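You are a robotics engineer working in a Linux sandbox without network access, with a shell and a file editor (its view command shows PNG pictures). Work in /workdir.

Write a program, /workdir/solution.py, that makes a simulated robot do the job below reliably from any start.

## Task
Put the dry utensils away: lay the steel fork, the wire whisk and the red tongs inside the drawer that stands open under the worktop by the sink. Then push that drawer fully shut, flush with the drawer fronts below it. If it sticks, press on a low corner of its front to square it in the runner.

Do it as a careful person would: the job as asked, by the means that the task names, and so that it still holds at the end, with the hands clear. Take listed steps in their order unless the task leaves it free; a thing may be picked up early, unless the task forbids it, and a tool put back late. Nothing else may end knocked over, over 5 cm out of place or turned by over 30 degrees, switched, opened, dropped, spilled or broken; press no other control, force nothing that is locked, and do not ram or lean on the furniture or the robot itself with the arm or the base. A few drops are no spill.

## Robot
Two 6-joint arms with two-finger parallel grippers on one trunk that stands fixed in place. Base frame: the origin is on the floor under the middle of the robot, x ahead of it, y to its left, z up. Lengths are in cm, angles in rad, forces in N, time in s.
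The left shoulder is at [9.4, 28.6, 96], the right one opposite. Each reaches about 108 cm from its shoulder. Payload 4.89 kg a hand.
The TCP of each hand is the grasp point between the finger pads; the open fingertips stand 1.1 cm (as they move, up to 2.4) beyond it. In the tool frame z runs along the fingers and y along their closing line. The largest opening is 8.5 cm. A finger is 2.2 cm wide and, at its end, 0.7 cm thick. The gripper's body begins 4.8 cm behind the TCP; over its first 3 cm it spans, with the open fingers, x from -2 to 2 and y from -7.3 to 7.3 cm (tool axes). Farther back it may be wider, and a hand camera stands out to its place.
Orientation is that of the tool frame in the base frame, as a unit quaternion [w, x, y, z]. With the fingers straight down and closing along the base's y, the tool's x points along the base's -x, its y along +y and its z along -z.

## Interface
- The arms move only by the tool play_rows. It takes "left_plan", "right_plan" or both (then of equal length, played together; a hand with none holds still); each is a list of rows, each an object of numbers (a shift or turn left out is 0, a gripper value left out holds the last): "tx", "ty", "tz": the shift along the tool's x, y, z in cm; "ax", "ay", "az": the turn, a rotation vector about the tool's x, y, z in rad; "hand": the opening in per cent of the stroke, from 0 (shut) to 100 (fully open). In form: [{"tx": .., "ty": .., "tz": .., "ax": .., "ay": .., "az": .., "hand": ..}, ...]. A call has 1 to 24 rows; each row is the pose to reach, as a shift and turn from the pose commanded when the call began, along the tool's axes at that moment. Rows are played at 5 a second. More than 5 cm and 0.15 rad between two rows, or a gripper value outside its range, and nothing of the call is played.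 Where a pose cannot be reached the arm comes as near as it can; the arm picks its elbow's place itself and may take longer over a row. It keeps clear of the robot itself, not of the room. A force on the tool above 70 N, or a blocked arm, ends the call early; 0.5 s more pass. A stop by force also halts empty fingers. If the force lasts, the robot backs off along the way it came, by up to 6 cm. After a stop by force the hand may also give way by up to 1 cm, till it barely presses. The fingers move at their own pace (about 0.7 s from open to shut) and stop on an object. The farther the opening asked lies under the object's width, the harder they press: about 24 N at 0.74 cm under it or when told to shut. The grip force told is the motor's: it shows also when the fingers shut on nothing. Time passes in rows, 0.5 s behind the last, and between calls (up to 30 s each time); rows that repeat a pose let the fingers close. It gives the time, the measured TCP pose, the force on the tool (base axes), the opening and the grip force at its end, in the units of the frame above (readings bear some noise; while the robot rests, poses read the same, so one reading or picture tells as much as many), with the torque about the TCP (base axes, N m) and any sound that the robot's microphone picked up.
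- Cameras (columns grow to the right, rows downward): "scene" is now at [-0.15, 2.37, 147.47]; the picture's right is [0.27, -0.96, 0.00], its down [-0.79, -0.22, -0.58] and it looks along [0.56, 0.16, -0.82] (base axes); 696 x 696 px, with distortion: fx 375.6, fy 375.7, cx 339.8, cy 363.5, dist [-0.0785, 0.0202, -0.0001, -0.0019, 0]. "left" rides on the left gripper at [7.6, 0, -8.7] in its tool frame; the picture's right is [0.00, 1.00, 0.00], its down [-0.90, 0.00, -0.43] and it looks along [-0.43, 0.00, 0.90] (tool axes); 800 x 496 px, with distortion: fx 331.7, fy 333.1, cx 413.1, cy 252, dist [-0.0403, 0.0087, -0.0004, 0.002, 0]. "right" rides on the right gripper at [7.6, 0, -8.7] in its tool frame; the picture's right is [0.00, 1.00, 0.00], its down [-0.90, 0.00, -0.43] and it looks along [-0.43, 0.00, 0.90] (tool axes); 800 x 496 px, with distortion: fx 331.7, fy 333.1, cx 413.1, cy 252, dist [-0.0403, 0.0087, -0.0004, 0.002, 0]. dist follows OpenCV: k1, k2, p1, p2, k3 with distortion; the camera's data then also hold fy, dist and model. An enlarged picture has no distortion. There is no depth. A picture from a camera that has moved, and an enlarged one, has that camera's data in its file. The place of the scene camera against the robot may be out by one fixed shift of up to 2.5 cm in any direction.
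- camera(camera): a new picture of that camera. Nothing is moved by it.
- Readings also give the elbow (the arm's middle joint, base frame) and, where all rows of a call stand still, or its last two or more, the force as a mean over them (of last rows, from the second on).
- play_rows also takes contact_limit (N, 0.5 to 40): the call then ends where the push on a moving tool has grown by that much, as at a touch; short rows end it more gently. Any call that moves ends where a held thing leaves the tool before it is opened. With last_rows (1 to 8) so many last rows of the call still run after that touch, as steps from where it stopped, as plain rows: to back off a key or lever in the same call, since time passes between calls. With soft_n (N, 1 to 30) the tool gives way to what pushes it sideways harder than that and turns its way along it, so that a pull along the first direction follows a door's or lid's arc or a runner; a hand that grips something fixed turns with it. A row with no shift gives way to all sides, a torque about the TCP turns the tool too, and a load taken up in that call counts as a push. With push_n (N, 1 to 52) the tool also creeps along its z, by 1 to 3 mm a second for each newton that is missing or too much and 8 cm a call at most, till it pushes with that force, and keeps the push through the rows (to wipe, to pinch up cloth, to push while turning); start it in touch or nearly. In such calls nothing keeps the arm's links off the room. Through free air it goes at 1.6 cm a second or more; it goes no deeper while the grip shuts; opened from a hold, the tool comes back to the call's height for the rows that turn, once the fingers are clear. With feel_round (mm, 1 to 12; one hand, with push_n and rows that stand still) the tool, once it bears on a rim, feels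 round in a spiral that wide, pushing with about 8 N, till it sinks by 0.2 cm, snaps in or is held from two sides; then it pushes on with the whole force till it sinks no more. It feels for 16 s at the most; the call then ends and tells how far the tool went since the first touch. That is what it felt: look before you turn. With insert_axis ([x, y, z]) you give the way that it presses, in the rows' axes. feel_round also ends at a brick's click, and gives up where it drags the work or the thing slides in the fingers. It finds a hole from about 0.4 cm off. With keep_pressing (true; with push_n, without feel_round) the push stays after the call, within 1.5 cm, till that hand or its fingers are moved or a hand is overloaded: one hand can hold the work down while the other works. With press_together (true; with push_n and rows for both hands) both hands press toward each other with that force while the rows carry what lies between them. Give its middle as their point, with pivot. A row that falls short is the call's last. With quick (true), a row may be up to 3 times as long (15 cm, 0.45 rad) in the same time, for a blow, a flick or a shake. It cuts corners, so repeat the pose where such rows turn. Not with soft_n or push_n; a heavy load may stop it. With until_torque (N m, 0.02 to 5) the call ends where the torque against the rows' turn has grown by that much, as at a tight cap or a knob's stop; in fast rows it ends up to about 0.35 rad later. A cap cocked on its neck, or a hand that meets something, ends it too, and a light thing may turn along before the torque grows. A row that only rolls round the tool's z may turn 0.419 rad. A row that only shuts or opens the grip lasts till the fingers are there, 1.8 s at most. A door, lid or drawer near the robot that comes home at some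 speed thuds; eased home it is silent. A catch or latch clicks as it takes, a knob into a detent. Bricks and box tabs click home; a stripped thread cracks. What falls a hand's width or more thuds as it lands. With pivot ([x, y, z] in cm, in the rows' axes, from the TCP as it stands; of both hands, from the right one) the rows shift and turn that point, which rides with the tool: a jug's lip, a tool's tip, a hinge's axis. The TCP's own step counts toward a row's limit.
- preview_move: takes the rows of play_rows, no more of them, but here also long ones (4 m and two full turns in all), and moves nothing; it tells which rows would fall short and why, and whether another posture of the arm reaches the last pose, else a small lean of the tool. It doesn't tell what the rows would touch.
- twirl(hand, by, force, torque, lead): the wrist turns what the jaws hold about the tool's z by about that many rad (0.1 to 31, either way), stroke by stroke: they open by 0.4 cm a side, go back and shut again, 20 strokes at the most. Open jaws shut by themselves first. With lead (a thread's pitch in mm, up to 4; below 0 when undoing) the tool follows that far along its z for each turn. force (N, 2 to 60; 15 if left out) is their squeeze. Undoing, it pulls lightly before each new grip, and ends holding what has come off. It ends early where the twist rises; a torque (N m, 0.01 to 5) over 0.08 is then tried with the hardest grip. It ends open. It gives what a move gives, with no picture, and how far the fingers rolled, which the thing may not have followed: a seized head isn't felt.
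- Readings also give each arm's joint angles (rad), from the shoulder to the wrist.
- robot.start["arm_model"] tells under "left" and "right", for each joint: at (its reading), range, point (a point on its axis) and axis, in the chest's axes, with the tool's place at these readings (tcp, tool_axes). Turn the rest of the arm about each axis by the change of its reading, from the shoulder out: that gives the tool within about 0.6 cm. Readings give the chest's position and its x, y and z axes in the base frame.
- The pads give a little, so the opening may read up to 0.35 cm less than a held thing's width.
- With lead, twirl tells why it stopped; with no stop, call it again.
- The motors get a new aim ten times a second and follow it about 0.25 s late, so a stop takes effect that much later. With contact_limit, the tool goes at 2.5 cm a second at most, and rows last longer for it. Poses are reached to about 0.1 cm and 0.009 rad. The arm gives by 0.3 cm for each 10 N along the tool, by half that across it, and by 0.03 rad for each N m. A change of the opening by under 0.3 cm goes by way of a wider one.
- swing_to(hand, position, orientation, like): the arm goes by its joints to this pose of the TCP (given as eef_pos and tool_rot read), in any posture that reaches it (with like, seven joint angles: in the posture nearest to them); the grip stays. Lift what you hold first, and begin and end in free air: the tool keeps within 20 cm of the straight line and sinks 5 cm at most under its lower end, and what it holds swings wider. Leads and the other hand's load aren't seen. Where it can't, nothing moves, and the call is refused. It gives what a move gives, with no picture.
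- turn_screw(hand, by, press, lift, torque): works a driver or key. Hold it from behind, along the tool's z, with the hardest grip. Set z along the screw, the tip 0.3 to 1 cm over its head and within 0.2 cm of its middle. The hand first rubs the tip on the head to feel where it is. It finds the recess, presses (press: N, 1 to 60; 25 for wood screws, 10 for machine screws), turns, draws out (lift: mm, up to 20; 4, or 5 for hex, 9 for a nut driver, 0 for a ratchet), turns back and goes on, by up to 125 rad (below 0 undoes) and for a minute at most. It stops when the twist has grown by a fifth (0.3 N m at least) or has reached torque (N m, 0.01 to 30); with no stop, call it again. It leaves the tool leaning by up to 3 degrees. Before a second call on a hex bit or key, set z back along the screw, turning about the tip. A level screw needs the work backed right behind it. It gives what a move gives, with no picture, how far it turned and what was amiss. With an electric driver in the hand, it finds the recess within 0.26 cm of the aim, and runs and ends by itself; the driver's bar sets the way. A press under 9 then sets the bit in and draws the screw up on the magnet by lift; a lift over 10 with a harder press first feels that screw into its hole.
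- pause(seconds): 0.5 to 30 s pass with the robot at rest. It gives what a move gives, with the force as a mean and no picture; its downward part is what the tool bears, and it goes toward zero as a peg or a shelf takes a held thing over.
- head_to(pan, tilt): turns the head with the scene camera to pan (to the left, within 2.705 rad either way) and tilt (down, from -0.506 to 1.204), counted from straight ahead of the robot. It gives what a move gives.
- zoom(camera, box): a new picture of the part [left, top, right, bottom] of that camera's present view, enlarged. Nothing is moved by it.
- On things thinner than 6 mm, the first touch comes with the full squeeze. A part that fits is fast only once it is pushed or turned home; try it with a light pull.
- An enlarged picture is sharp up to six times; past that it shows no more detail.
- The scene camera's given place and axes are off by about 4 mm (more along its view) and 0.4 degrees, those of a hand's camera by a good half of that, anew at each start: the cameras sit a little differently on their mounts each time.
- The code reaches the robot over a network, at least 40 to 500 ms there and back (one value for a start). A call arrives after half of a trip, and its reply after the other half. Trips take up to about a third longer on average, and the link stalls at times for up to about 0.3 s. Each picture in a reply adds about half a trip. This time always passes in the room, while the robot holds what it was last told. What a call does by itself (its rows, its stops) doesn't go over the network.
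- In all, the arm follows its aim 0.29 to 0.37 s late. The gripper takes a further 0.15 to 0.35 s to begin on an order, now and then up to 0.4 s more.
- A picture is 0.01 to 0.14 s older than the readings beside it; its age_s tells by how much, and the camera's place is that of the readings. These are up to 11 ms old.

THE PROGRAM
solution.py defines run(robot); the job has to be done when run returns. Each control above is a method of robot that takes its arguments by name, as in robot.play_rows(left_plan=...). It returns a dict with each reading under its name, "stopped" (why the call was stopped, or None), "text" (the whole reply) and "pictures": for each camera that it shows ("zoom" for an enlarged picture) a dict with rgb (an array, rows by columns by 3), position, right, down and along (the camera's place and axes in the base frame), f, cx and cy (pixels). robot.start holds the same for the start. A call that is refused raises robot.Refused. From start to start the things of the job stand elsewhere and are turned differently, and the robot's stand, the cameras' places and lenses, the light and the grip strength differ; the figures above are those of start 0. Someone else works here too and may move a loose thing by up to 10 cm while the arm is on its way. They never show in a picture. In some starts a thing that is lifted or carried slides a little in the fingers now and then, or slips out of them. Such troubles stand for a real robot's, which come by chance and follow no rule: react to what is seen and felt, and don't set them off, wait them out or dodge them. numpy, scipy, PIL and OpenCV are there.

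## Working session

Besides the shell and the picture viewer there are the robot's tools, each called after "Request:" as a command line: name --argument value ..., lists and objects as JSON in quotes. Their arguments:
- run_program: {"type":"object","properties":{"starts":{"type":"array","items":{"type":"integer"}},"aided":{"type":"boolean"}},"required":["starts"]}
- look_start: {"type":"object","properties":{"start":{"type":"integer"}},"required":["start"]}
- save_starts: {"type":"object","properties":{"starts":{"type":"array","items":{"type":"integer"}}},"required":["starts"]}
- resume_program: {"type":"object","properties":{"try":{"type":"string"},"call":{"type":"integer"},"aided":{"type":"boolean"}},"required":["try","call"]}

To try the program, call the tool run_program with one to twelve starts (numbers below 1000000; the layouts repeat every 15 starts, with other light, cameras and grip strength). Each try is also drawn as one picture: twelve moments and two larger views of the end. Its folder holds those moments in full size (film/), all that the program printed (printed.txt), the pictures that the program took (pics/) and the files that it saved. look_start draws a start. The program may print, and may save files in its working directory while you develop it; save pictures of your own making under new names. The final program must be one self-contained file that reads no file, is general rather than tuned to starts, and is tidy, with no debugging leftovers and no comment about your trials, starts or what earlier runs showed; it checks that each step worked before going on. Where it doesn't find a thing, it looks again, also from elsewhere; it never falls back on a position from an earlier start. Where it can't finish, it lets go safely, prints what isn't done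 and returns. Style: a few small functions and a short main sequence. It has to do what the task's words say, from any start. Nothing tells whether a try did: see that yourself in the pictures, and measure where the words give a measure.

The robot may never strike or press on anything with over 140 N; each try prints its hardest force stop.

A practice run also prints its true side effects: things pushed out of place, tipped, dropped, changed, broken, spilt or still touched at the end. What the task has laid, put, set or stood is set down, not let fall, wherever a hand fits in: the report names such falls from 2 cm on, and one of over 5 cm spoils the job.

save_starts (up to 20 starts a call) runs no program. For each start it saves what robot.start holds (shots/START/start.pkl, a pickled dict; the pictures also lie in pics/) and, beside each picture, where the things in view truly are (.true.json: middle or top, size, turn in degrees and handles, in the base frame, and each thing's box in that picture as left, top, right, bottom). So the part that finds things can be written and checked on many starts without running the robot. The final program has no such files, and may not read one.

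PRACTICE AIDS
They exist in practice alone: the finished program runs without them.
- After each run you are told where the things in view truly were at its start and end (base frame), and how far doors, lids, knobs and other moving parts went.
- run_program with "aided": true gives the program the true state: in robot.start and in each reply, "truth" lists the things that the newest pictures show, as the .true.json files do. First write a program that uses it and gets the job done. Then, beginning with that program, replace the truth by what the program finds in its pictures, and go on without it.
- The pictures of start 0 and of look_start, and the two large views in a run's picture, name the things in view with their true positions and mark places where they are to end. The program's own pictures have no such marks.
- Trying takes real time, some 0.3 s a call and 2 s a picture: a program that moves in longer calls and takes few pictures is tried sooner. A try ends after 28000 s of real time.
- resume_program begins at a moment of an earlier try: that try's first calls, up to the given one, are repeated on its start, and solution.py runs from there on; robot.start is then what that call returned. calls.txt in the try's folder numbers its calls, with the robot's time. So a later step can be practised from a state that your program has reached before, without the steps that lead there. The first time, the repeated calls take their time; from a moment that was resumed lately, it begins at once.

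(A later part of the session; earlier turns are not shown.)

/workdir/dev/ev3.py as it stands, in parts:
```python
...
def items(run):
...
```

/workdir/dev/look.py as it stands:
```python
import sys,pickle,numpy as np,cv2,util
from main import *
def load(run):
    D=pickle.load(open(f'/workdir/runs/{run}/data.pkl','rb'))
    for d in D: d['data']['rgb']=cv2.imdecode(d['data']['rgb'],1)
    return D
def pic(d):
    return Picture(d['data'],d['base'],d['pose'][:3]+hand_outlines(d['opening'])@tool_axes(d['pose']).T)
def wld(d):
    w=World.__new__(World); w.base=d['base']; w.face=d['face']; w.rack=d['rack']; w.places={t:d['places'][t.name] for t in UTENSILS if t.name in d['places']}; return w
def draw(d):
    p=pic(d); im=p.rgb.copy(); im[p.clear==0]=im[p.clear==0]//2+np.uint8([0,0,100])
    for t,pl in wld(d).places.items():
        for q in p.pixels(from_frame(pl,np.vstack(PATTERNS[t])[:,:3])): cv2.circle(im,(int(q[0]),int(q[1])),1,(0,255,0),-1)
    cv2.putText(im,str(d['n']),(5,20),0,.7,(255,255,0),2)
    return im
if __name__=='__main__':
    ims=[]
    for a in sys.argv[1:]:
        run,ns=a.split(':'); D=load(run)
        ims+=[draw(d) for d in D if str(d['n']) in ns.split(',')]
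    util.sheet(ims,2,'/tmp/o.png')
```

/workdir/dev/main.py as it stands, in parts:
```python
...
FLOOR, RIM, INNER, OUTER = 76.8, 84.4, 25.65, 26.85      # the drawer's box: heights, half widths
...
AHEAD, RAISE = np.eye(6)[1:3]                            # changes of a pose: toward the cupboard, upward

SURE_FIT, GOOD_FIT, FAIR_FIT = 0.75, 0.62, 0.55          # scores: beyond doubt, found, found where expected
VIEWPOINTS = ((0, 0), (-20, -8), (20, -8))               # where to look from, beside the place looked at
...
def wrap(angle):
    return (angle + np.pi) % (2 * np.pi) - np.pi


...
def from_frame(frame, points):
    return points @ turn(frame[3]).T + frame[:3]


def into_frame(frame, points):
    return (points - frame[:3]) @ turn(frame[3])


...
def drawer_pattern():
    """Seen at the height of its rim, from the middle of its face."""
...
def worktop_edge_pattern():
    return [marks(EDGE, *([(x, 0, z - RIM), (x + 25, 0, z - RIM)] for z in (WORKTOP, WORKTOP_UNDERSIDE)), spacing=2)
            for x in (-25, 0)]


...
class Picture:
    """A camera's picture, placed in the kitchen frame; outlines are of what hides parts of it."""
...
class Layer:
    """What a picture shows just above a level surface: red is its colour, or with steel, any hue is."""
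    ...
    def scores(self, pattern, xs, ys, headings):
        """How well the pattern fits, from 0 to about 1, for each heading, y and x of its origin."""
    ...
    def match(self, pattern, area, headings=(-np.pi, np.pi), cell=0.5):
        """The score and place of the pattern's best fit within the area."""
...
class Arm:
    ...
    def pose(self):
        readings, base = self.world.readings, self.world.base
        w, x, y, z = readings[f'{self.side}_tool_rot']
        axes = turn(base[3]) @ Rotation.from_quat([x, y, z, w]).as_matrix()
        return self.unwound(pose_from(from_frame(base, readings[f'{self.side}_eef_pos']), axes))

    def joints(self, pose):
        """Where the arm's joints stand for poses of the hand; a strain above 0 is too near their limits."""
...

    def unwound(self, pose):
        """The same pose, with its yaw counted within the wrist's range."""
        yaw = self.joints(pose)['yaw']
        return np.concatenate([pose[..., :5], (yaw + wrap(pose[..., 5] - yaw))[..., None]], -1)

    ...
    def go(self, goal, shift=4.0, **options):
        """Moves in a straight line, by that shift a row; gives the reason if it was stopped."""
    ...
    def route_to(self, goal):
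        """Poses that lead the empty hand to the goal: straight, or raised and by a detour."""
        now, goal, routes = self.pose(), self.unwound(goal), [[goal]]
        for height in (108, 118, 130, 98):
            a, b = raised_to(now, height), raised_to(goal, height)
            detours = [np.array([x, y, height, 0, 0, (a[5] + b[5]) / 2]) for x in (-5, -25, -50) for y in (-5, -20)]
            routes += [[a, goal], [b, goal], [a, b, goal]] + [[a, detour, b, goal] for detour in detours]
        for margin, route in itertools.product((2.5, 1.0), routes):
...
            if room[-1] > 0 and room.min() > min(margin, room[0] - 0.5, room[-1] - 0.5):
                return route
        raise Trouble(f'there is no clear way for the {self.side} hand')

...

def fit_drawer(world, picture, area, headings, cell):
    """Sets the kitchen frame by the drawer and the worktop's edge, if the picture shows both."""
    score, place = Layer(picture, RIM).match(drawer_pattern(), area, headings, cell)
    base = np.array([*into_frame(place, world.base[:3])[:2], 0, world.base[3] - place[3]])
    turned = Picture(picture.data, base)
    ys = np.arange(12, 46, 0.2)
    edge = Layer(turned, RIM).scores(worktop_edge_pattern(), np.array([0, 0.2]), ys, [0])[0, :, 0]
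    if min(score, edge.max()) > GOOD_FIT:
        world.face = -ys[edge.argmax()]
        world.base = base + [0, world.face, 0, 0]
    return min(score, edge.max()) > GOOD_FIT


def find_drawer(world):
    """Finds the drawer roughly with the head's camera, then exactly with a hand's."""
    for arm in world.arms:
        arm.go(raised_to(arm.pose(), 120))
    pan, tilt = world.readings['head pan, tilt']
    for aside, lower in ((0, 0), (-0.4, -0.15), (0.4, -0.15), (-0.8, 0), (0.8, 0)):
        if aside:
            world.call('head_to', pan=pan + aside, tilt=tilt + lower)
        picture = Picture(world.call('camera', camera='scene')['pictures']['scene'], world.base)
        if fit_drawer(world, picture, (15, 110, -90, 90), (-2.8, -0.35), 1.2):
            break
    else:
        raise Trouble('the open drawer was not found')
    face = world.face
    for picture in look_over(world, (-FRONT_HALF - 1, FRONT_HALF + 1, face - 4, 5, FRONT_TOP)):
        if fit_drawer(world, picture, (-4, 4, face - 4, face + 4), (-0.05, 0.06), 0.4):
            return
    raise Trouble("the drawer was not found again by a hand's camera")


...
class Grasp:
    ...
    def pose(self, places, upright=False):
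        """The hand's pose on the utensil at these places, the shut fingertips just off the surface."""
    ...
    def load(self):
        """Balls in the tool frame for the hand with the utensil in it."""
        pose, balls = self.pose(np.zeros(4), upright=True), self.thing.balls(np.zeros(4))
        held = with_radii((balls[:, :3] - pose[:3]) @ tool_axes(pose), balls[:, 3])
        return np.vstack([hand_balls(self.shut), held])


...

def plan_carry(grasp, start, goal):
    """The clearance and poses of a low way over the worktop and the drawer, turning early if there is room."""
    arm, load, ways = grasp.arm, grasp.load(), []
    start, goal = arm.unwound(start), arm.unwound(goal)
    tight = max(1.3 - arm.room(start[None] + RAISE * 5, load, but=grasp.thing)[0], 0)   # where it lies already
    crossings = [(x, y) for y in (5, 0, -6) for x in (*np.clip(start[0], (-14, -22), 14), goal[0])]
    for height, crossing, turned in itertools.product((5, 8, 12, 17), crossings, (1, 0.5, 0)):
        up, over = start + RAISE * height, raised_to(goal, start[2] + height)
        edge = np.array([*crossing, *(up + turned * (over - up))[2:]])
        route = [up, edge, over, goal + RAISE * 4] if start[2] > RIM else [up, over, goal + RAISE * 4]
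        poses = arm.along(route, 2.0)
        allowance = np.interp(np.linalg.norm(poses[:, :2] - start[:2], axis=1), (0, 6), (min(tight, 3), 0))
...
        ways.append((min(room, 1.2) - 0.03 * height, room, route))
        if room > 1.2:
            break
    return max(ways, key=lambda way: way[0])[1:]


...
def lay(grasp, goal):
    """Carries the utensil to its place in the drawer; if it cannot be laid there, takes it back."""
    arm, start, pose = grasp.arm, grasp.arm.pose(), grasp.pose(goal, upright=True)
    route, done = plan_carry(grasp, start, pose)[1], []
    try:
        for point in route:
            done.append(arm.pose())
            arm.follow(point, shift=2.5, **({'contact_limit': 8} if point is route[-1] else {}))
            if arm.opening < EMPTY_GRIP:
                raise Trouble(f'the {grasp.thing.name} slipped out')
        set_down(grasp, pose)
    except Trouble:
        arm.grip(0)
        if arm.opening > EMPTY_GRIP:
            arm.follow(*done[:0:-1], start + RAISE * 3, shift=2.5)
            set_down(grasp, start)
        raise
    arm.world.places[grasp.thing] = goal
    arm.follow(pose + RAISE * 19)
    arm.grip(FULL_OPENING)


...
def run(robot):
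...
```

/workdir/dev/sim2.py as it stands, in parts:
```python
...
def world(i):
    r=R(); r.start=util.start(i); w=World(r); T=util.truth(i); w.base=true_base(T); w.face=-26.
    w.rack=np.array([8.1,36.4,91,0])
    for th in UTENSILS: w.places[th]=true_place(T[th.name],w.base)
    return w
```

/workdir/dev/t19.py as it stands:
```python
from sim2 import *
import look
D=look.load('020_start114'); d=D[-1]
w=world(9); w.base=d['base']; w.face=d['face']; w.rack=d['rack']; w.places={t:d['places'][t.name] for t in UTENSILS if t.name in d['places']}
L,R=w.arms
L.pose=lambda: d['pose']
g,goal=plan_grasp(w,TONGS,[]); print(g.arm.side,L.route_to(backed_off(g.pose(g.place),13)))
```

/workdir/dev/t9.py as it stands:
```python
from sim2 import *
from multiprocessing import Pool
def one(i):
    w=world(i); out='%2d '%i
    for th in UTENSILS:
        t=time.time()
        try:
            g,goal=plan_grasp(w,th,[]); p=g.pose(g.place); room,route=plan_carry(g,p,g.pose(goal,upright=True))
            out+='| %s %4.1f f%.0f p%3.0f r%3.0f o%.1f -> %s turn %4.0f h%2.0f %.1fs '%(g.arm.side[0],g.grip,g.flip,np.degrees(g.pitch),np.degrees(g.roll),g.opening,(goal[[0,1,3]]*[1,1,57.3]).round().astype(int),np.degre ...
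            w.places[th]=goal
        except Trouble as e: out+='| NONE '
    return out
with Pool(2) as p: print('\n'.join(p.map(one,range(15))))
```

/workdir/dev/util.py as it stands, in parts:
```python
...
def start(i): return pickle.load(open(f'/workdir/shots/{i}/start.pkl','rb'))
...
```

View /tmp/o.png

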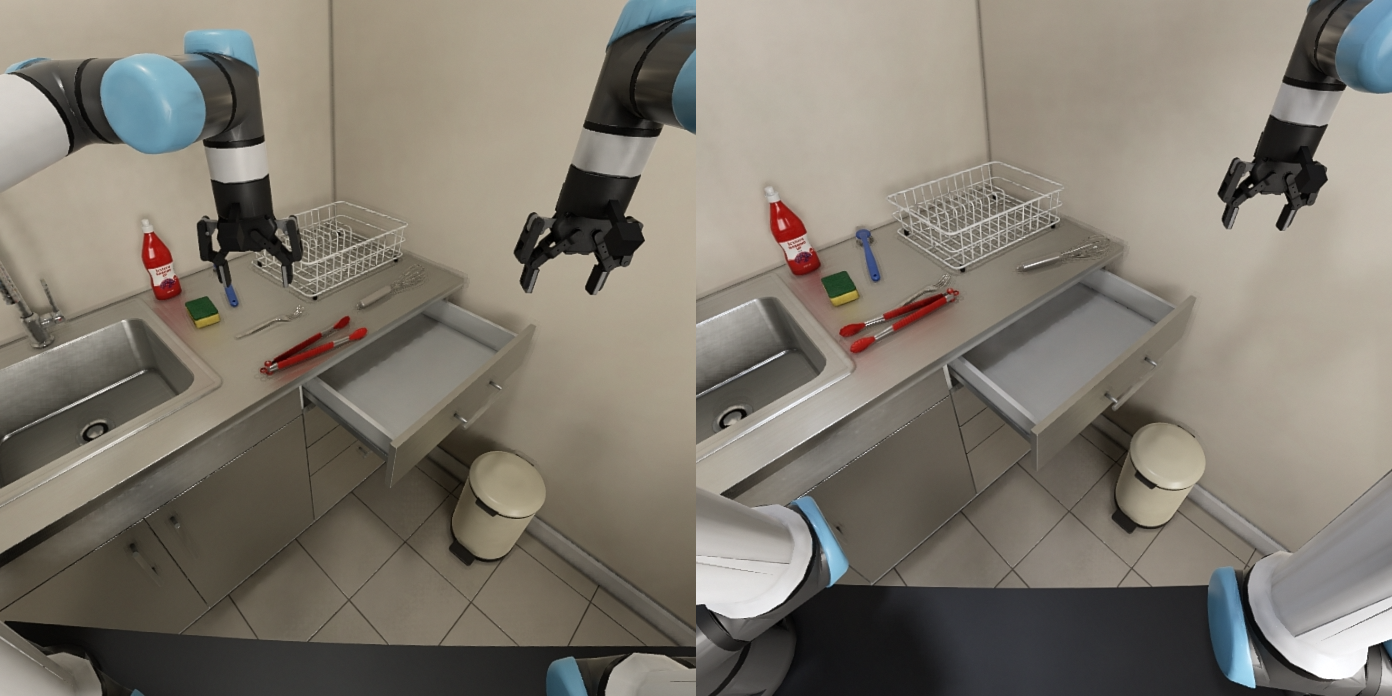

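```bash
cd /workdir/dev; export OMP_NUM_THREADS=1 OPENBLAS_NUM_THREADS=1; cat > t24.py <<'E'
import glob,json,re; from main import *
from multiprocessing import Pool
np.set_printoptions(suppress=True,linewidth=200,precision=2)
def one(run):
    L=open(run+'/log.txt').read(); m=re.search(r'face (\S+) true \[(.*?)\]',L)
    if not m: return None
    tb=np.array(m[2].split(),float); tb[3]/=57.3
    if not tb.any(): return None
    f=sorted(glob.glob(run+'/pics/*scene.png'))[1]; d={k:np.array(v) if isinstance(v,list) else v for k,v in json.load(open(f[:-3]+'json')).items()}; d['rgb']=cv2.imread(f)[...,::-1].copy()
    P=Picture(d,np.zeros(4)); Ly=Layer(P,RIM); s,p=Ly.match(drawer_pattern(),(15,110,-90,90),(-2.8,-.35),1.2)
    true=np.array([*into_frame(tb,np.array([0,-26,0.]))[:2],RIM,-tb[3]]); e=into_frame(true,p[:3])
    xs,ys,hs=np.arange(15,110,1.2),np.arange(-90,90,1.2),np.arange(-2.8,-.35,.04); S=Ly.scores(drawer_pattern(),xs,ys,hs)
    H,Y,X=np.meshgrid(hs,ys,xs,indexing='ij'); far=(np.hypot(X-true[0],Y-true[1])>8)|(abs(H-true[3])>.2)
    base=np.array([*into_frame(p,np.zeros(3))[:2],0,-p[3]]); y2=np.arange(12,46,.2)
    edge=Layer(Picture(d,base),RIM).scores(worktop_edge_pattern(),np.array([0,.2]),y2,[0])[0,:,0]
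    return [int(run.split('start')[1]),s,S[far].max(),e[0],e[1],57.3*wrap(p[3]-true[3]),edge.max(),y2[edge.argmax()]]
with Pool(2) as p: R=np.array([r for r in p.map(one,[f[:-8] for f in sorted(glob.glob('../runs/0[12]*/log.txt')) if f[8:11]>='017']) if r])
print(len(R)); print('min',R.min(0)); print('max',R.max(0)); print(R[np.argsort(R[:,1])[:5]]); print(R[np.argsort(-abs(R[:,3:5]).max(1))[:5]])
E
python3 t24.py; for f in ../runs/0{18,19,20,21,22}*/log.txt; do grep "match other" $f | sed -n 2p; done | tr -d '[]' | awk '{print $3,$4,$5,$7}' | sort -k2 -n | sed -n '1,2p;$p' ; for f in ../runs/0{18,19,20,21,22}*/log.txt; do grep "match other" $f | sed -n 2p; done | tr -d '[]' | awk '{print $3,$4,$5,$7}' | sort -k3 -n | sed -n '1,2p;$p'
```

```text
58
min [60.    0.64  0.45 -0.39 -0.4  -1.38  0.69 25.2 ]
max [164.     0.94   0.72   3.19   2.18   0.71   1.02  27.2 ]
[[149.     0.64   0.46   3.19   1.33   0.71   0.96  27.  ]
 [ 78.     0.7    0.57   0.06   0.13  -0.02   1.01  27.2 ]
 [ 77.     0.7    0.5    2.34   1.39   0.71   0.91  26.8 ]
 [122.     0.71   0.51   0.57   0.96  -0.86   0.94  27.2 ]
 [120.     0.74   0.6    0.93   0.62  -0.19   0.95  26.8 ]]
[[149.     0.64   0.46   3.19   1.33   0.71   0.96  27.  ]
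 [ 77.     0.7    0.5    2.34   1.39   0.71   0.91  26.8 ]
 [126.     0.76   0.45   0.81   2.18   0.48   0.83  27.  ]
 [ 88.     0.78   0.52   0.65   2.11  -0.1    0.98  27.  ]
 [112.     0.83   0.47   2.01   1.2    0.19   1.01  26.6 ]]
0.92 -2.8 -28.3 -1
0.91 -2.6 -28.4 -1
0.97 0.5 -27.4 1
0.98 -0.6 -29.2 -1
0.98 -1.3 -29.2 0
0.90 -0.5 -25.4 1
```

```bash
cd /workdir/dev; export OMP_NUM_THREADS=1 OPENBLAS_NUM_THREADS=1; python3 - <<'E'
s=open('main.py').read()
def rep(a,b):
    global s
    assert s.count(a)==1,(s.count(a),a)
    s=s.replace(a,b)
rep('''def fit_drawer(world, picture, area, headings, cell):''','''def fit_drawer(world, picture, area, headings, cell, needed):''')
rep('''    if min(score, edge.max()) > GOOD_FIT:
        world.face = -ys[edge.argmax()]
        world.base = base + [0, world.face, 0, 0]
    return min(score, edge.max()) > GOOD_FIT
''','''    found = min(score, edge.max()) > needed
    if found:
        world.face = -ys[edge.argmax()]
        world.base = base + [0, world.face, 0, 0]
    return found
''')
rep("(-2.8, -0.35), 1.2):","(-2.8, -0.35), 1.2, FAIR_FIT):")
rep("(-4, 4, face - 4, face + 4), (-0.05, 0.06), 0.4):","(-6, 6, face - 6, face + 6), (-0.07, 0.08), 0.4, GOOD_FIT):")
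rep("# scores: beyond doubt, found, found where expected","# scores: beyond doubt, found, likely")
open('main.py','w').write(s)
E
cat > t25.py <<'E'
import glob,look,re; from main import *
from multiprocessing import Pool
np.set_printoptions(suppress=True,linewidth=200,precision=2)
def one(run):
    d=look.load(run)[0]; w=look.wld(d); f=w.face
    m=re.search(r'face (\S+) true \[(.*?)\]',open(f'../runs/{run}/log.txt').read()); tb=np.array(m[2].split(),float); tb[3]/=57.3
    ok=fit_drawer(w,look.pic(d),(-6,6,f-6,f+6),(-.07,.08),.4,GOOD_FIT)
    e=from_frame(w.base,into_frame(tb,np.array([0,-13,80.])))-[0,-13,80]
    return [ok,*e[:2],57.3*(w.base[3]-tb[3]),w.face] if tb.any() else [ok,0,0,0,w.face]
with Pool(2) as p: R=np.array(p.map(one,[f.split('/')[2] for f in sorted(glob.glob('../runs/02*/data.pkl'))]))
print(len(R),R.min(0),R.max(0))
E
python3 t25.py; awk 'length>120' main.py
```

```text
30 [  1.    -0.5   -0.42  -0.49 -26.4 ] [  1.     0.32   0.44   0.42 -25.6 ]
```

```bash
cd /workdir; export OMP_NUM_THREADS=1 OPENBLAS_NUM_THREADS=1; cp dev/main.py solution.py; diff dev/main_v3.py solution.py; python3 -m py_compile solution.py && grep -n -E "open\(|truth|pickle|import " solution.py; cd dev; python3 t19.py; python3 t9.py | grep -c NONE
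```

```text
27c27
< SURE_FIT, GOOD_FIT, FAIR_FIT = 0.75, 0.62, 0.55          # scores: beyond doubt, found, found where expected
---
> SURE_FIT, GOOD_FIT, FAIR_FIT = 0.75, 0.62, 0.55          # scores: beyond doubt, found, likely
406c406,407
<             shown = (at_height(WORKTOP)[..., 1] > 0.3) & (points[..., 0] < WORKTOP_END)
---
>             off_edge = abs(at_height(WORKTOP)[..., 1]) > 0.5       # the worktop's edge looks like a steel handle
>             shown = (off_edge | (but is TONGS)) & (points[..., 0] < WORKTOP_END)
444c445
<         """Where the arm's joints stand for poses of the hand, and whether it can take these poses."""
---
>         """Where the arm's joints stand for poses of the hand; a strain above 0 is too near their limits."""
458,459c459,460
<         able = ((span < UPPER_ARM + FOREARM - 0.8) & (span > 20) & (out > 3) & (np.abs(twist) < 2.92)
<                 & (np.linalg.norm(link, axis=-1) > 0.4))
---
>         strain = np.max([span + 0.8 - UPPER_ARM - FOREARM, 20 - span, 3 - out, 10 * (np.abs(twist) - 2.92),
>                          10 * (0.4 - np.linalg.norm(link, axis=-1))], 0)
462c463
<                     inward=self.inward * left, yaw=yaw, span=span, able=able)
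---
>                     inward=self.inward * left, yaw=yaw, span=span, strain=strain)
480c481
<     def room(self, poses, in_hand, but=None, with_drawer=True, with_other=False):
---
>     def room(self, poses, in_hand, but=None, with_drawer=True, with_other=False, coming_from=None):
482c483,484
<         world, able, room = self.world, self.joints(poses)['able'], np.full(len(poses), -99.0)
---
>         bearable = 0 if coming_from is None else max(self.joints(coming_from)['strain'], 0) + 0.2
>         world, able, room = self.world, self.joints(poses)['strain'] < bearable, np.full(len(poses), -99.0)
536,537c538,539
<             room = self.route_room([now] + route, hand_balls(self.opening), with_other=True)
<             if room[-1] > 0 and room.min() > max(min(margin, room[0] - 0.5, room[-1] - 0.5), -50):
---
>             room = self.route_room([now] + route, hand_balls(self.opening), with_other=True, coming_from=now)
>             if room[-1] > 0 and room.min() > min(margin, room[0] - 0.5, room[-1] - 0.5):
596,597c598,599
<         cost, arm, pose = min((plan_view(arm, corners, viewpoint) for arm in world.arms), key=lambda view: view[0])
<         if np.isfinite(cost):
---
>         views = sorted((plan_view(arm, corners, viewpoint) for arm in world.arms), key=lambda view: view[0])
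>         for _, arm, pose in (view for view in views if np.isfinite(view[0])):
601a604
>                 break
606c609
< def fit_drawer(world, picture, area, headings, cell):
---
> def fit_drawer(world, picture, area, headings, cell, needed):
613c616,617
<     if min(score, edge.max()) > GOOD_FIT:
---
>     found = min(score, edge.max()) > needed
>     if found:
616c620
<     return min(score, edge.max()) > GOOD_FIT
---
>     return found
628c632
<         if fit_drawer(world, picture, (15, 110, -90, 90), (-2.8, -0.35), 1.2):
---
>         if fit_drawer(world, picture, (15, 110, -90, 90), (-2.8, -0.35), 1.2, FAIR_FIT):
634c638
<         if fit_drawer(world, picture, (-4, 4, face - 4, face + 4), (-0.05, 0.06), 0.4):
---
>         if fit_drawer(world, picture, (-6, 6, face - 6, face + 6), (-0.07, 0.08), 0.4, GOOD_FIT):
677a682
>                     score -= 0.05 * (area is drawer)            # shadows along its walls look like handles
766c771
<         room = (arm.room(poses, load, but=grasp.thing) + allowance).min()
---
>         room = (arm.room(poses, load, but=grasp.thing, coming_from=start) + allowance).min()
899c904
<     failed = []
---
>     failed, laid = [], None
903d907
<         laid = False
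913a918
>             laid = None
915c920
<             laid = True
---
>             laid = goal
922,923c927,931
<         survey(world, [thing], laid, np.roll(VIEWPOINTS, len(failed) // 3, 0))
<         if laid and in_drawer(world, thing):
---
>         survey(world, [thing], laid is not None, np.roll(VIEWPOINTS, len(failed) // 3, 0))
>         if laid is not None and thing not in world.places:
>             print(f'The {thing.name} is not seen clearly, but it was felt to come down in the drawer.')
>             world.places[thing] = laid
>         if laid is not None and in_drawer(world, thing):
2:import contextlib
3:import itertools
4:from dataclasses import dataclass
6:import cv2
7:import numpy as np
8:from numpy.lib.stride_tricks import sliding_window_view
9:from scipy.ndimage import maximum_filter
10:from scipy.spatial.transform import Rotation
left [array([-30.67,  10.75, 106.51,   0.08,  -0.19,  -2.73])]
0
```

```bash
cd /workdir/dev; export OMP_NUM_THREADS=1 OPENBLAS_NUM_THREADS=1; python3 - <<'E'
s=open('main.py').read()
def rep(a,b):
    global s
    assert s.count(a)==1,(s.count(a),a)
    s=s.replace(a,b)
rep('''with_other=False, coming_from=None):
        """The clearance of arm and hand at each of the poses; far below 0 where it cannot go."""
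        bearable = 0 if coming_from is None else max(self.joints(coming_from)['strain'], 0) + 0.2
        world, able, room = self.world, self.joints(poses)['strain'] < bearable, np.full(len(poses), -99.0)
''','''with_other=False, leeway=0.0):
        """The clearance of arm and hand at each of the poses; far below 0 where the strain exceeds the leeway."""
        world, able, room = self.world, self.joints(poses)['strain'] < leeway, np.full(len(poses), -99.0)
''')
rep('''    def unwound(self, pose):
''','''    def strain_now(self):
        return max(self.joints(self.pose())['strain'], 0)

    def unwound(self, pose):
''')
rep('''        now, goal, routes = self.pose(), self.unwound(goal), [[goal]]
''','''        now, goal, routes, leeway = self.pose(), self.unwound(goal), [[goal]], self.strain_now() + 0.2
''')
rep("with_other=True, coming_from=now)","with_other=True, leeway=leeway)")
rep("but=grasp.thing, coming_from=start)","but=grasp.thing, leeway=leeway)")
rep("def plan_carry(grasp, start, goal):","def plan_carry(grasp, start, goal, leeway=0.0):")
rep("tight = max(1.3 - arm.room(start[None] + RAISE * 5, load, but=grasp.thing)[0], 0)   # where it lies already",
    "tight = 1.3 - arm.room(start[None] + RAISE * 5, load, but=grasp.thing, leeway=leeway)[0]    # where it lies already")
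rep("(0, 6), (min(tight, 3), 0))","(0, 6), (np.clip(tight, 0, 3), 0))")
rep("route, done = plan_carry(grasp, start, pose)[1], []","route, done = plan_carry(grasp, start, pose, arm.strain_now() + 0.8)[1], []")
open('main.py','w').write(s)
E
awk 'length>120' main.py; python3 t19.py; python3 t9.py | grep -c NONE; cp main.py ../solution.py; cat wrap_drop.py | head -30
```

```text
left [array([-30.67,  10.75, 106.51,   0.08,  -0.19,  -2.73])]
0
"""dev only: lets go of each utensil once partway, to practise the recovery"""
import wrap
from wrap import *
_lay=main.lay; DONE=set(); RNG=np.random.default_rng()
def lay(grasp,goal):
    if grasp.thing.name in DONE: return _lay(grasp,goal)
    DONE.add(grasp.thing.name)
    arm=grasp.arm; route=plan_carry(grasp,arm.pose(),grasp.pose(goal,upright=True))[1]
    f=RNG.uniform(0,1.3); a,b,c=route[1:4]
    p=a+(b-a)*f if f<1 else b+(c-b)*(f-1)
    arm.follow(*route[:2 if f<1 else 3],p,shift=2.5)
    log(S['n'],'TROUBLE forced drop',grasp.thing.name,'%.2f'%f,arm.pose())
    arm.grip(grasp.opening); arm.grip(0)
    raise Trouble('forced drop')
main.lay=lay
```

Request:
run_program --starts '[1005,1006,1007,1008,1009,1010,1011,1012,1013,1014,1018,1019]'

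```text
start 1005: the program ran to its end; ended at 225 s after 94 calls; force stops 0; side effects: none; picture: runs/023_start1005/film.png
truly, at the start (base frame, cm): fork middle [55.6, 54.2, 92.1], turned 126.0 degrees; top sink drawer inside top [59.2, 18.4, 76.8], turned -45.0 degrees; whisk middle [64.2, 22.7, 93.7], turned 173.0 degrees; tongs middle [41.7, 39.7, 92.5], turned -33.0 degrees; top sink drawer middle [54.5, 13.7, 78.7], slid to 30.0 (shut 0.0, open 47.5); sponge middle [58.0, 69.3, 92.6]; dish brush middle [74.2, 67.2, 93.0], turned 25.0 degrees; dish rack middle [89.8, 37.5, 97.3], turned -45.0 degrees; washing-up liquid middle [69.3, 83.5, 102.2], turned -45.0 degrees; second sink drawer middle [75.7, 35.0, 64.1], slid to 0.0 (shut 0.0, open 47.5)
truly, at the end (base frame, cm): fork middle [61.8, 40.2, 77.8], turned 90.0 degrees; whisk middle [75.5, 23.3, 79.4], turned 135.0 degrees; tongs middle [80.6, 27.7, 78.2], turned -45.0 degrees; top sink drawer middle [75.7, 35.0, 78.7], slid to -0.0 (shut 0.0, open 47.5); second sink drawer middle [75.7, 35.0, 64.1], slid to -0.0 (shut 0.0, open 47.5)
truly, parts that move: top sink drawer slides from 0 (shut) to 475 (open) mm: 300 at the start, 0 to 300 on the way, -0 at the end; second sink drawer slides from 0 (shut) to 475 (open) mm: 0 at the start, 0 to 0 on the way, -0 at the end; third sink drawer slides from 0 (shut) to 475 (open) mm: 0 at the start, 0 to 0 on the way, 0 at the end
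The drawer is shut.

start 1006: the program ran to its end; ended at 206 s after 93 calls; force stops 0; side effects: none; picture: runs/023_start1006/film.png
truly, at the start (base frame, cm): fork middle [72.1, 32.1, 92.1], turned 130.0 degrees; top sink drawer inside top [80.4, -2.8, 76.8], turned -45.0 degrees; whisk middle [88.6, 0.8, 93.7], turned 138.0 degrees; tongs middle [59.0, 25.9, 92.5], turned 123.0 degrees; top sink drawer middle [75.7, -7.5, 78.7], slid to 30.0 (shut 0.0, open 47.5)
truly, at the end (base frame, cm): fork middle [82.3, 18.5, 77.8], turned 89.0 degrees; whisk middle [96.9, 2.1, 79.3], turned 138.0 degrees; tongs middle [97.8, 6.9, 78.2], turned 135.0 degrees; top sink drawer middle [97.0, 13.7, 78.7], slid to -0.0 (shut 0.0, open 47.5); second sink drawer middle [97.0, 13.7, 64.1], slid to -0.0 (shut 0.0, open 47.5)
truly, parts that move: top sink drawer slides from 0 (shut) to 475 (open) mm: 300 at the start, -0 to 300 on the way, -0 at the end; second sink drawer slides from 0 (shut) to 475 (open) mm: 0 at the start, 0 to 0 on the way, -0 at the end; third sink drawer slides from 0 (shut) to 475 (open) mm: 0 at the start, 0 to 0 on the way, 0 at the end
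The drawer is shut.

start 1007: the program ran to its end; ended at 193 s after 88 calls; force stops 0; side effects: none; picture: runs/023_start1007/film.png
truly, at the start (base frame, cm): fork middle [77.4, 28.1, 92.1], turned -42.0 degrees; top sink drawer inside top [80.4, -2.8, 76.8], turned -45.0 degrees; whisk middle [94.5, -8.9, 93.7], turned -67.0 degrees; tongs middle [67.0, 28.6, 92.5], turned 129.0 degrees; top sink drawer middle [75.7, -7.5, 78.7], slid to 30.0 (shut 0.0, open 47.5)
truly, at the end (base frame, cm): fork middle [61.1, -2.9, 77.8], turned 0.0 degrees; top sink drawer inside top [80.5, -2.7, 76.8], turned -45.0 degrees; whisk middle [76.2, -19.7, 78.1], turned -43.0 degrees; tongs middle [67.0, 28.6, 92.5], turned 129.0 degrees; top sink drawer middle [75.8, -7.4, 78.7], slid to 29.9 (shut 0.0, open 47.5)
truly, parts that move: top sink drawer slides from 0 (shut) to 475 (open) mm: 300 at the start, 299 to 300 on the way, 299 at the end; second sink drawer slides from 0 (shut) to 475 (open) mm: 0 at the start, 0 to 0 on the way, 0 at the end; third sink drawer slides from 0 (shut) to 475 (open) mm: 0 at the start, 0 to 0 on the way, 0 at the end
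Looking again, because the right hand was held up: stopped in row 9 (right hand): the held thing left the tool; the commanded pose is now the measured one.
Leaving it for now, because no hand can take the tongs from where it lies to the drawer.
Leaving it for now, because no hand can take the tongs from where it lies to the drawer.
Not done: the tongs is not in the drawer.
Not done: the drawer is not shut.

start 1008: the program ran to its end; ended at 400 s after 238 calls; force stops 0; side effects: none; picture: runs/023_start1008/film.png
truly, at the start (base frame, cm): fork middle [86.5, -4.9, 92.1], turned 70.0 degrees; top sink drawer inside top [64.9, -28.9, 76.8], turned -90.0 degrees; whisk middle [72.7, -41.7, 93.7], turned -71.0 degrees; tongs middle [76.2, -1.0, 92.5], turned 90.0 degrees; top sink drawer middle [58.2, -28.9, 78.7], slid to 30.0 (shut 0.0, open 47.5)
truly, at the end (base frame, cm): fork middle [86.6, -12.5, 92.1], turned 75.0 degrees; top sink drawer inside top [64.9, -28.9, 76.8], turned -90.0 degrees; whisk middle [49.6, -36.8, 79.4], turned -91.0 degrees; tongs middle [53.1, -34.6, 78.2], turned 90.0 degrees; top sink drawer middle [58.3, -28.9, 78.7], slid to 30.0 (shut 0.0, open 47.5)
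truly, parts that move: top sink drawer slides from 0 (shut) to 475 (open) mm: 300 at the start, 300 to 300 on the way, 300 at the end; second sink drawer slides from 0 (shut) to 475 (open) mm: 0 at the start, 0 to 0 on the way, 0 at the end
Looking again, because the right hand was held up: stopped in row 3 (right hand): the held thing left the tool; the commanded pose is now the measured one.
Looking again, because the fork has moved between the fingers.
Looking again, because the right hand was held up: stopped in row 3 (right hand): the held thing left the tool; the commanded pose is now the measured one.
Looking again, because the fork is not seen where it lay.
Looking again, because the whisk slipped out.
Not done: the fork is not in the drawer.
Not done: the drawer is not shut.

start 1009: the program ran to its end; ended at 211 s after 91 calls; force stops 0; side effects: none; picture: runs/023_start1009/film.png
truly, at the start (base frame, cm): fork middle [60.2, 53.7, 92.1], turned -53.0 degrees; top sink drawer inside top [59.2, 18.4, 76.8], turned -45.0 degrees; whisk middle [69.2, 17.3, 93.7], turned 119.0 degrees; tongs middle [47.6, 37.8, 92.5], turned 104.0 degrees; top sink drawer middle [54.5, 13.7, 78.7], slid to 30.0 (shut 0.0, open 47.5)
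truly, at the end (base frame, cm): fork middle [61.6, 40.7, 77.8], turned -90.0 degrees; whisk middle [75.4, 22.9, 79.4], turned 135.0 degrees; tongs middle [80.6, 27.3, 78.2], turned -45.0 degrees; top sink drawer middle [75.7, 34.9, 78.7], slid to -0.0 (shut 0.0, open 47.5); second sink drawer middle [75.7, 34.9, 64.1], slid to -0.0 (shut 0.0, open 47.5)
truly, parts that move: top sink drawer slides from 0 (shut) to 475 (open) mm: 300 at the start, 0 to 300 on the way, -0 at the end; second sink drawer slides from 0 (shut) to 475 (open) mm: 0 at the start, 0 to 0 on the way, -0 at the end; third sink drawer slides from 0 (shut) to 475 (open) mm: 0 at the start, 0 to 0 on the way, 0 at the end
The drawer is shut.

start 1010: the program ran to its end; ended at 198 s after 96 calls; force stops 0; side effects: none; picture: runs/023_start1010/film.png
truly, at the start (base frame, cm): fork middle [81.9, 1.3, 92.1], turned 85.0 degrees; top sink drawer inside top [59.9, -23.9, 76.8], turned -90.0 degrees; whisk middle [63.6, -30.4, 93.7], turned -101.0 degrees; tongs middle [69.0, 10.9, 92.7], turned 82.0 degrees; top sink drawer middle [53.3, -23.9, 78.7], slid to 30.0 (shut 0.0, open 47.5)
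truly, at the end (base frame, cm): fork middle [76.6, -10.2, 77.8], turned 45.0 degrees; whisk middle [74.9, -32.1, 79.4], turned -91.0 degrees; tongs middle [78.1, -29.6, 78.2], turned 90.0 degrees; top sink drawer middle [83.3, -23.9, 78.7], slid to -0.0 (shut 0.0, open 47.5); second sink drawer middle [83.3, -23.9, 64.1], slid to -0.0 (shut 0.0, open 47.5)
truly, parts that move: top sink drawer slides from 0 (shut) to 475 (open) mm: 300 at the start, -0 to 300 on the way, -0 at the end; second sink drawer slides from 0 (shut) to 475 (open) mm: 0 at the start, 0 to 0 on the way, -0 at the end; third sink drawer slides from 0 (shut) to 475 (open) mm: 0 at the start, 0 to 0 on the way, 0 at the end
The drawer is shut.

start 1011: the program ran to its end; ended at 216 s after 94 calls; force stops 0; side effects: none; picture: runs/023_start1011/film.png
truly, at the start (base frame, cm): fork middle [88.8, 2.2, 92.1], turned 98.0 degrees; top sink drawer inside top [69.9, -23.9, 76.8], turned -90.0 degrees; whisk middle [73.5, -31.6, 93.7], turned -75.0 degrees; tongs middle [74.8, 11.7, 92.7], turned -114.0 degrees; top sink drawer middle [63.3, -23.9, 78.7], slid to 30.0 (shut 0.0, open 47.5)
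truly, at the end (base frame, cm): fork middle [87.2, -9.7, 77.8], turned -45.0 degrees; whisk middle [85.2, -32.2, 79.4], turned -92.0 degrees; tongs middle [92.4, -32.4, 78.2], turned -90.0 degrees; top sink drawer middle [93.3, -23.9, 78.7], slid to -0.0 (shut 0.0, open 47.5); second sink drawer middle [93.3, -23.9, 64.1], slid to -0.0 (shut 0.0, open 47.5)
truly, parts that move: top sink drawer slides from 0 (shut) to 475 (open) mm: 300 at the start, 0 to 300 on the way, -0 at the end; second sink drawer slides from 0 (shut) to 475 (open) mm: 0 at the start, 0 to 0 on the way, -0 at the end; third sink drawer slides from 0 (shut) to 475 (open) mm: 0 at the start, 0 to 0 on the way, 0 at the end
The drawer is shut.

start 1012: the program ran to its end; ended at 192 s after 90 calls; force stops 0; side effects: none; picture: runs/023_start1012/film.png
truly, at the start (base frame, cm): fork middle [67.2, -6.4, 92.1], turned 8.0 degrees; top sink drawer inside top [49.9, -23.9, 76.8], turned -90.0 degrees; whisk middle [55.5, -32.1, 93.7], turned -102.0 degrees; tongs middle [58.5, 12.2, 92.7], turned -93.0 degrees; top sink drawer middle [43.3, -23.9, 78.7], slid to 30.0 (shut 0.0, open 47.5)
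truly, at the end (base frame, cm): fork middle [66.8, -10.1, 77.8], turned 44.0 degrees; whisk middle [64.7, -31.6, 79.4], turned -92.0 degrees; tongs middle [68.2, -29.1, 78.2], turned 90.0 degrees; top sink drawer middle [73.3, -23.9, 78.7], slid to -0.0 (shut 0.0, open 47.5)
truly, parts that move: top sink drawer slides from 0 (shut) to 475 (open) mm: 300 at the start, 0 to 300 on the way, -0 at the end; second sink drawer slides from 0 (shut) to 475 (open) mm: 0 at the start, 0 to 0 on the way, -0 at the end; right sink cupboard door turns from 0 (shut) to 94 (open) degrees: 0 at the start, 0 to 0 on the way, 0 at the end; third sink drawer slides from 0 (shut) to 475 (open) mm: 0 at the start, 0 to 0 on the way, 0 at the end
The drawer is shut.

start 1013: the program ran to its end; ended at 236 s after 109 calls; force stops 0; side effects: none; picture: runs/023_start1013/film.png
truly, at the start (base frame, cm): fork middle [82.0, 3.0, 92.1], turned -90.0 degrees; top sink drawer inside top [59.9, -23.9, 76.8], turned -90.0 degrees; whisk middle [73.1, -35.4, 93.7], turned -94.0 degrees; tongs middle [73.7, 4.4, 92.5], turned 94.0 degrees; top sink drawer middle [53.3, -23.9, 78.7], slid to 30.0 (shut 0.0, open 47.5)
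truly, at the end (base frame, cm): whisk middle [74.4, -31.8, 79.4], turned -92.0 degrees; tongs middle [78.0, -30.3, 78.2], turned 90.0 degrees; top sink drawer middle [83.3, -23.9, 78.7], slid to -0.0 (shut 0.0, open 47.5); second sink drawer middle [83.3, -23.9, 64.1], slid to -0.0 (shut 0.0, open 47.5)
truly, parts that move: top sink drawer slides from 0 (shut) to 475 (open) mm: 300 at the start, -0 to 300 on the way, -0 at the end; second sink drawer slides from 0 (shut) to 475 (open) mm: 0 at the start, 0 to 0 on the way, -0 at the end; third sink drawer slides from 0 (shut) to 475 (open) mm: 0 at the start, 0 to 0 on the way, 0 at the end
The drawer is shut.

start 1014: the program ran to its end; ended at 184 s after 89 calls; force stops 0; side effects: none; picture: runs/023_start1014/film.png
truly, at the start (base frame, cm): fork middle [71.1, 35.1, 92.1], turned 128.0 degrees; top sink drawer inside top [80.4, -2.8, 76.8], turned -45.0 degrees; whisk middle [87.1, -5.8, 93.7], turned -55.0 degrees; tongs middle [65.8, 23.8, 92.5], turned 159.0 degrees; top sink drawer middle [75.7, -7.5, 78.7], slid to 30.0 (shut 0.0, open 47.5); sponge middle [79.2, 48.1, 92.6]
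truly, at the end (base frame, cm): fork middle [82.5, 18.6, 77.8], turned 91.0 degrees; whisk middle [96.6, 2.1, 79.4], turned -46.0 degrees; tongs middle [97.1, 6.6, 78.2], turned 136.0 degrees; top sink drawer middle [97.0, 13.7, 78.7], slid to -0.0 (shut 0.0, open 47.5); second sink drawer middle [97.0, 13.7, 64.1], slid to -0.0 (shut 0.0, open 47.5)
truly, parts that move: top sink drawer slides from 0 (shut) to 475 (open) mm: 300 at the start, 0 to 300 on the way, -0 at the end; second sink drawer slides from 0 (shut) to 475 (open) mm: 0 at the start, 0 to 0 on the way, -0 at the end; third sink drawer slides from 0 (shut) to 475 (open) mm: 0 at the start, 0 to 0 on the way, 0 at the end
The drawer is shut.

start 1018: the program ran to its end; ended at 220 s after 91 calls; force stops 0; side effects: none; picture: runs/023_start1018/film.png
truly, at the start (base frame, cm): fork middle [85.0, 3.1, 92.1], turned 98.0 degrees; top sink drawer inside top [59.9, -23.9, 76.8], turned -90.0 degrees; whisk middle [72.2, -33.1, 93.7], turned 88.0 degrees; tongs middle [71.4, -0.5, 92.5], turned 101.0 degrees; top sink drawer middle [53.3, -23.9, 78.7], slid to 30.0 (shut 0.0, open 47.5)
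truly, at the end (base frame, cm): fork middle [76.5, -9.9, 77.8], turned 135.0 degrees; whisk middle [74.1, -32.0, 79.4], turned 91.0 degrees; tongs middle [81.0, -32.7, 78.2], turned -91.0 degrees; top sink drawer middle [83.3, -23.9, 78.7], slid to -0.0 (shut 0.0, open 47.5); second sink drawer middle [83.3, -23.9, 64.1], slid to -0.0 (shut 0.0, open 47.5)
truly, parts that move: top sink drawer slides from 0 (shut) to 475 (open) mm: 300 at the start, -0 to 300 on the way, -0 at the end; second sink drawer slides from 0 (shut) to 475 (open) mm: 0 at the start, 0 to 0 on the way, -0 at the end
The drawer is shut.

start 1019: the program ran to its end; ended at 260 s after 117 calls; force stops 0; side effects: none; picture: runs/023_start1019/film.png
truly, at the start (base frame, cm): fork middle [82.8, 22.1, 92.1], turned -52.0 degrees; top sink drawer inside top [87.5, -9.9, 76.8], turned -45.0 degrees; whisk middle [100.5, -10.7, 93.7], turned -48.0 degrees; tongs middle [73.8, 10.5, 92.5], turned -49.0 degrees; top sink drawer middle [82.8, -14.6, 78.7], slid to 30.0 (shut 0.0, open 47.5)
truly, at the end (base frame, cm): fork middle [89.5, 12.1, 77.8], turned -90.0 degrees; whisk middle [104.2, -5.1, 79.2], turned -48.0 degrees; tongs middle [104.5, -1.2, 78.2], turned 135.0 degrees; top sink drawer middle [104.0, 6.6, 78.7], slid to -0.0 (shut 0.0, open 47.5); second sink drawer middle [104.0, 6.6, 64.1], slid to -0.0 (shut 0.0, open 47.5)
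truly, parts that move: top sink drawer slides from 0 (shut) to 475 (open) mm: 300 at the start, -0 to 300 on the way, -0 at the end; second sink drawer slides from 0 (shut) to 475 (open) mm: 0 at the start, 0 to 0 on the way, -0 at the end; third sink drawer slides from 0 (shut) to 475 (open) mm: 0 at the start, 0 to 0 on the way, 0 at the end
Looking again, because the fork slipped out.
The drawer is shut.
```

```bash
cd /workdir; ls runs/023_start1008/pics | grep png | xargs; ls runs/023_start1007/pics | grep png | xargs
```

```text
000_left.png 000_right.png 000_scene.png 003_scene.png 006_zoom.png 009_zoom.png 011_zoom.png 015_zoom.png 019_zoom.png 022_right.png 025_right.png 032_right.png 035_right.png 038_right.png 045_right.png 055_zoom.png 059_zoom.png 063_zoom.png 065_zoom.png 068_right.png 071_right.png 078_right.png 086_zoom.png 089_right.png 092_right.png 099_right.png 109_zoom.png 111_zoom.png 113_zoom.png 115_zoom.png 118_zoom.png 121_zoom.png 125_zoom.png 127_zoom.png 129_zoom.png 133_zoom.png 135_zoom.png 137_zoom.png 141_right.png 144_right.png 151_right.png 158_zoom.png 160_zoom.png 162_zoom.png 164_zoom.png 167_zoom.png 169_zoom.png 171_zoom.png 173_zoom.png 175_zoom.png 179_zoom.png 181_zoom.png 183_zoom.png 187_right.png 190_right.png 194_right.png 202_zoom.png 205_right.png 208_right.png 212_right.png 225_right.png 227_right.png 230_right.png 234_right.png 247_right.png 249_zoom.png 251_zoom.png 253_zoom.png 255_zoom.png 257_zoom.png 261_zoom.png 263_zoom.png 265_zoom.png 268_zoom.png 270_zoom.png 272_zoom.png 275_zoom.png
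000_left.png 000_right.png 000_scene.png 003_scene.png 006_zoom.png 009_zoom.png 012_zoom.png 016_zoom.png 019_left.png 022_left.png 027_left.png 042_left.png 046_right.png 050_right.png 057_right.png 069_zoom.png 073_zoom.png 076_zoom.png 080_zoom.png 083_right.png 086_right.png 093_right.png 106_right.png 109_zoom.png 111_zoom.png
```

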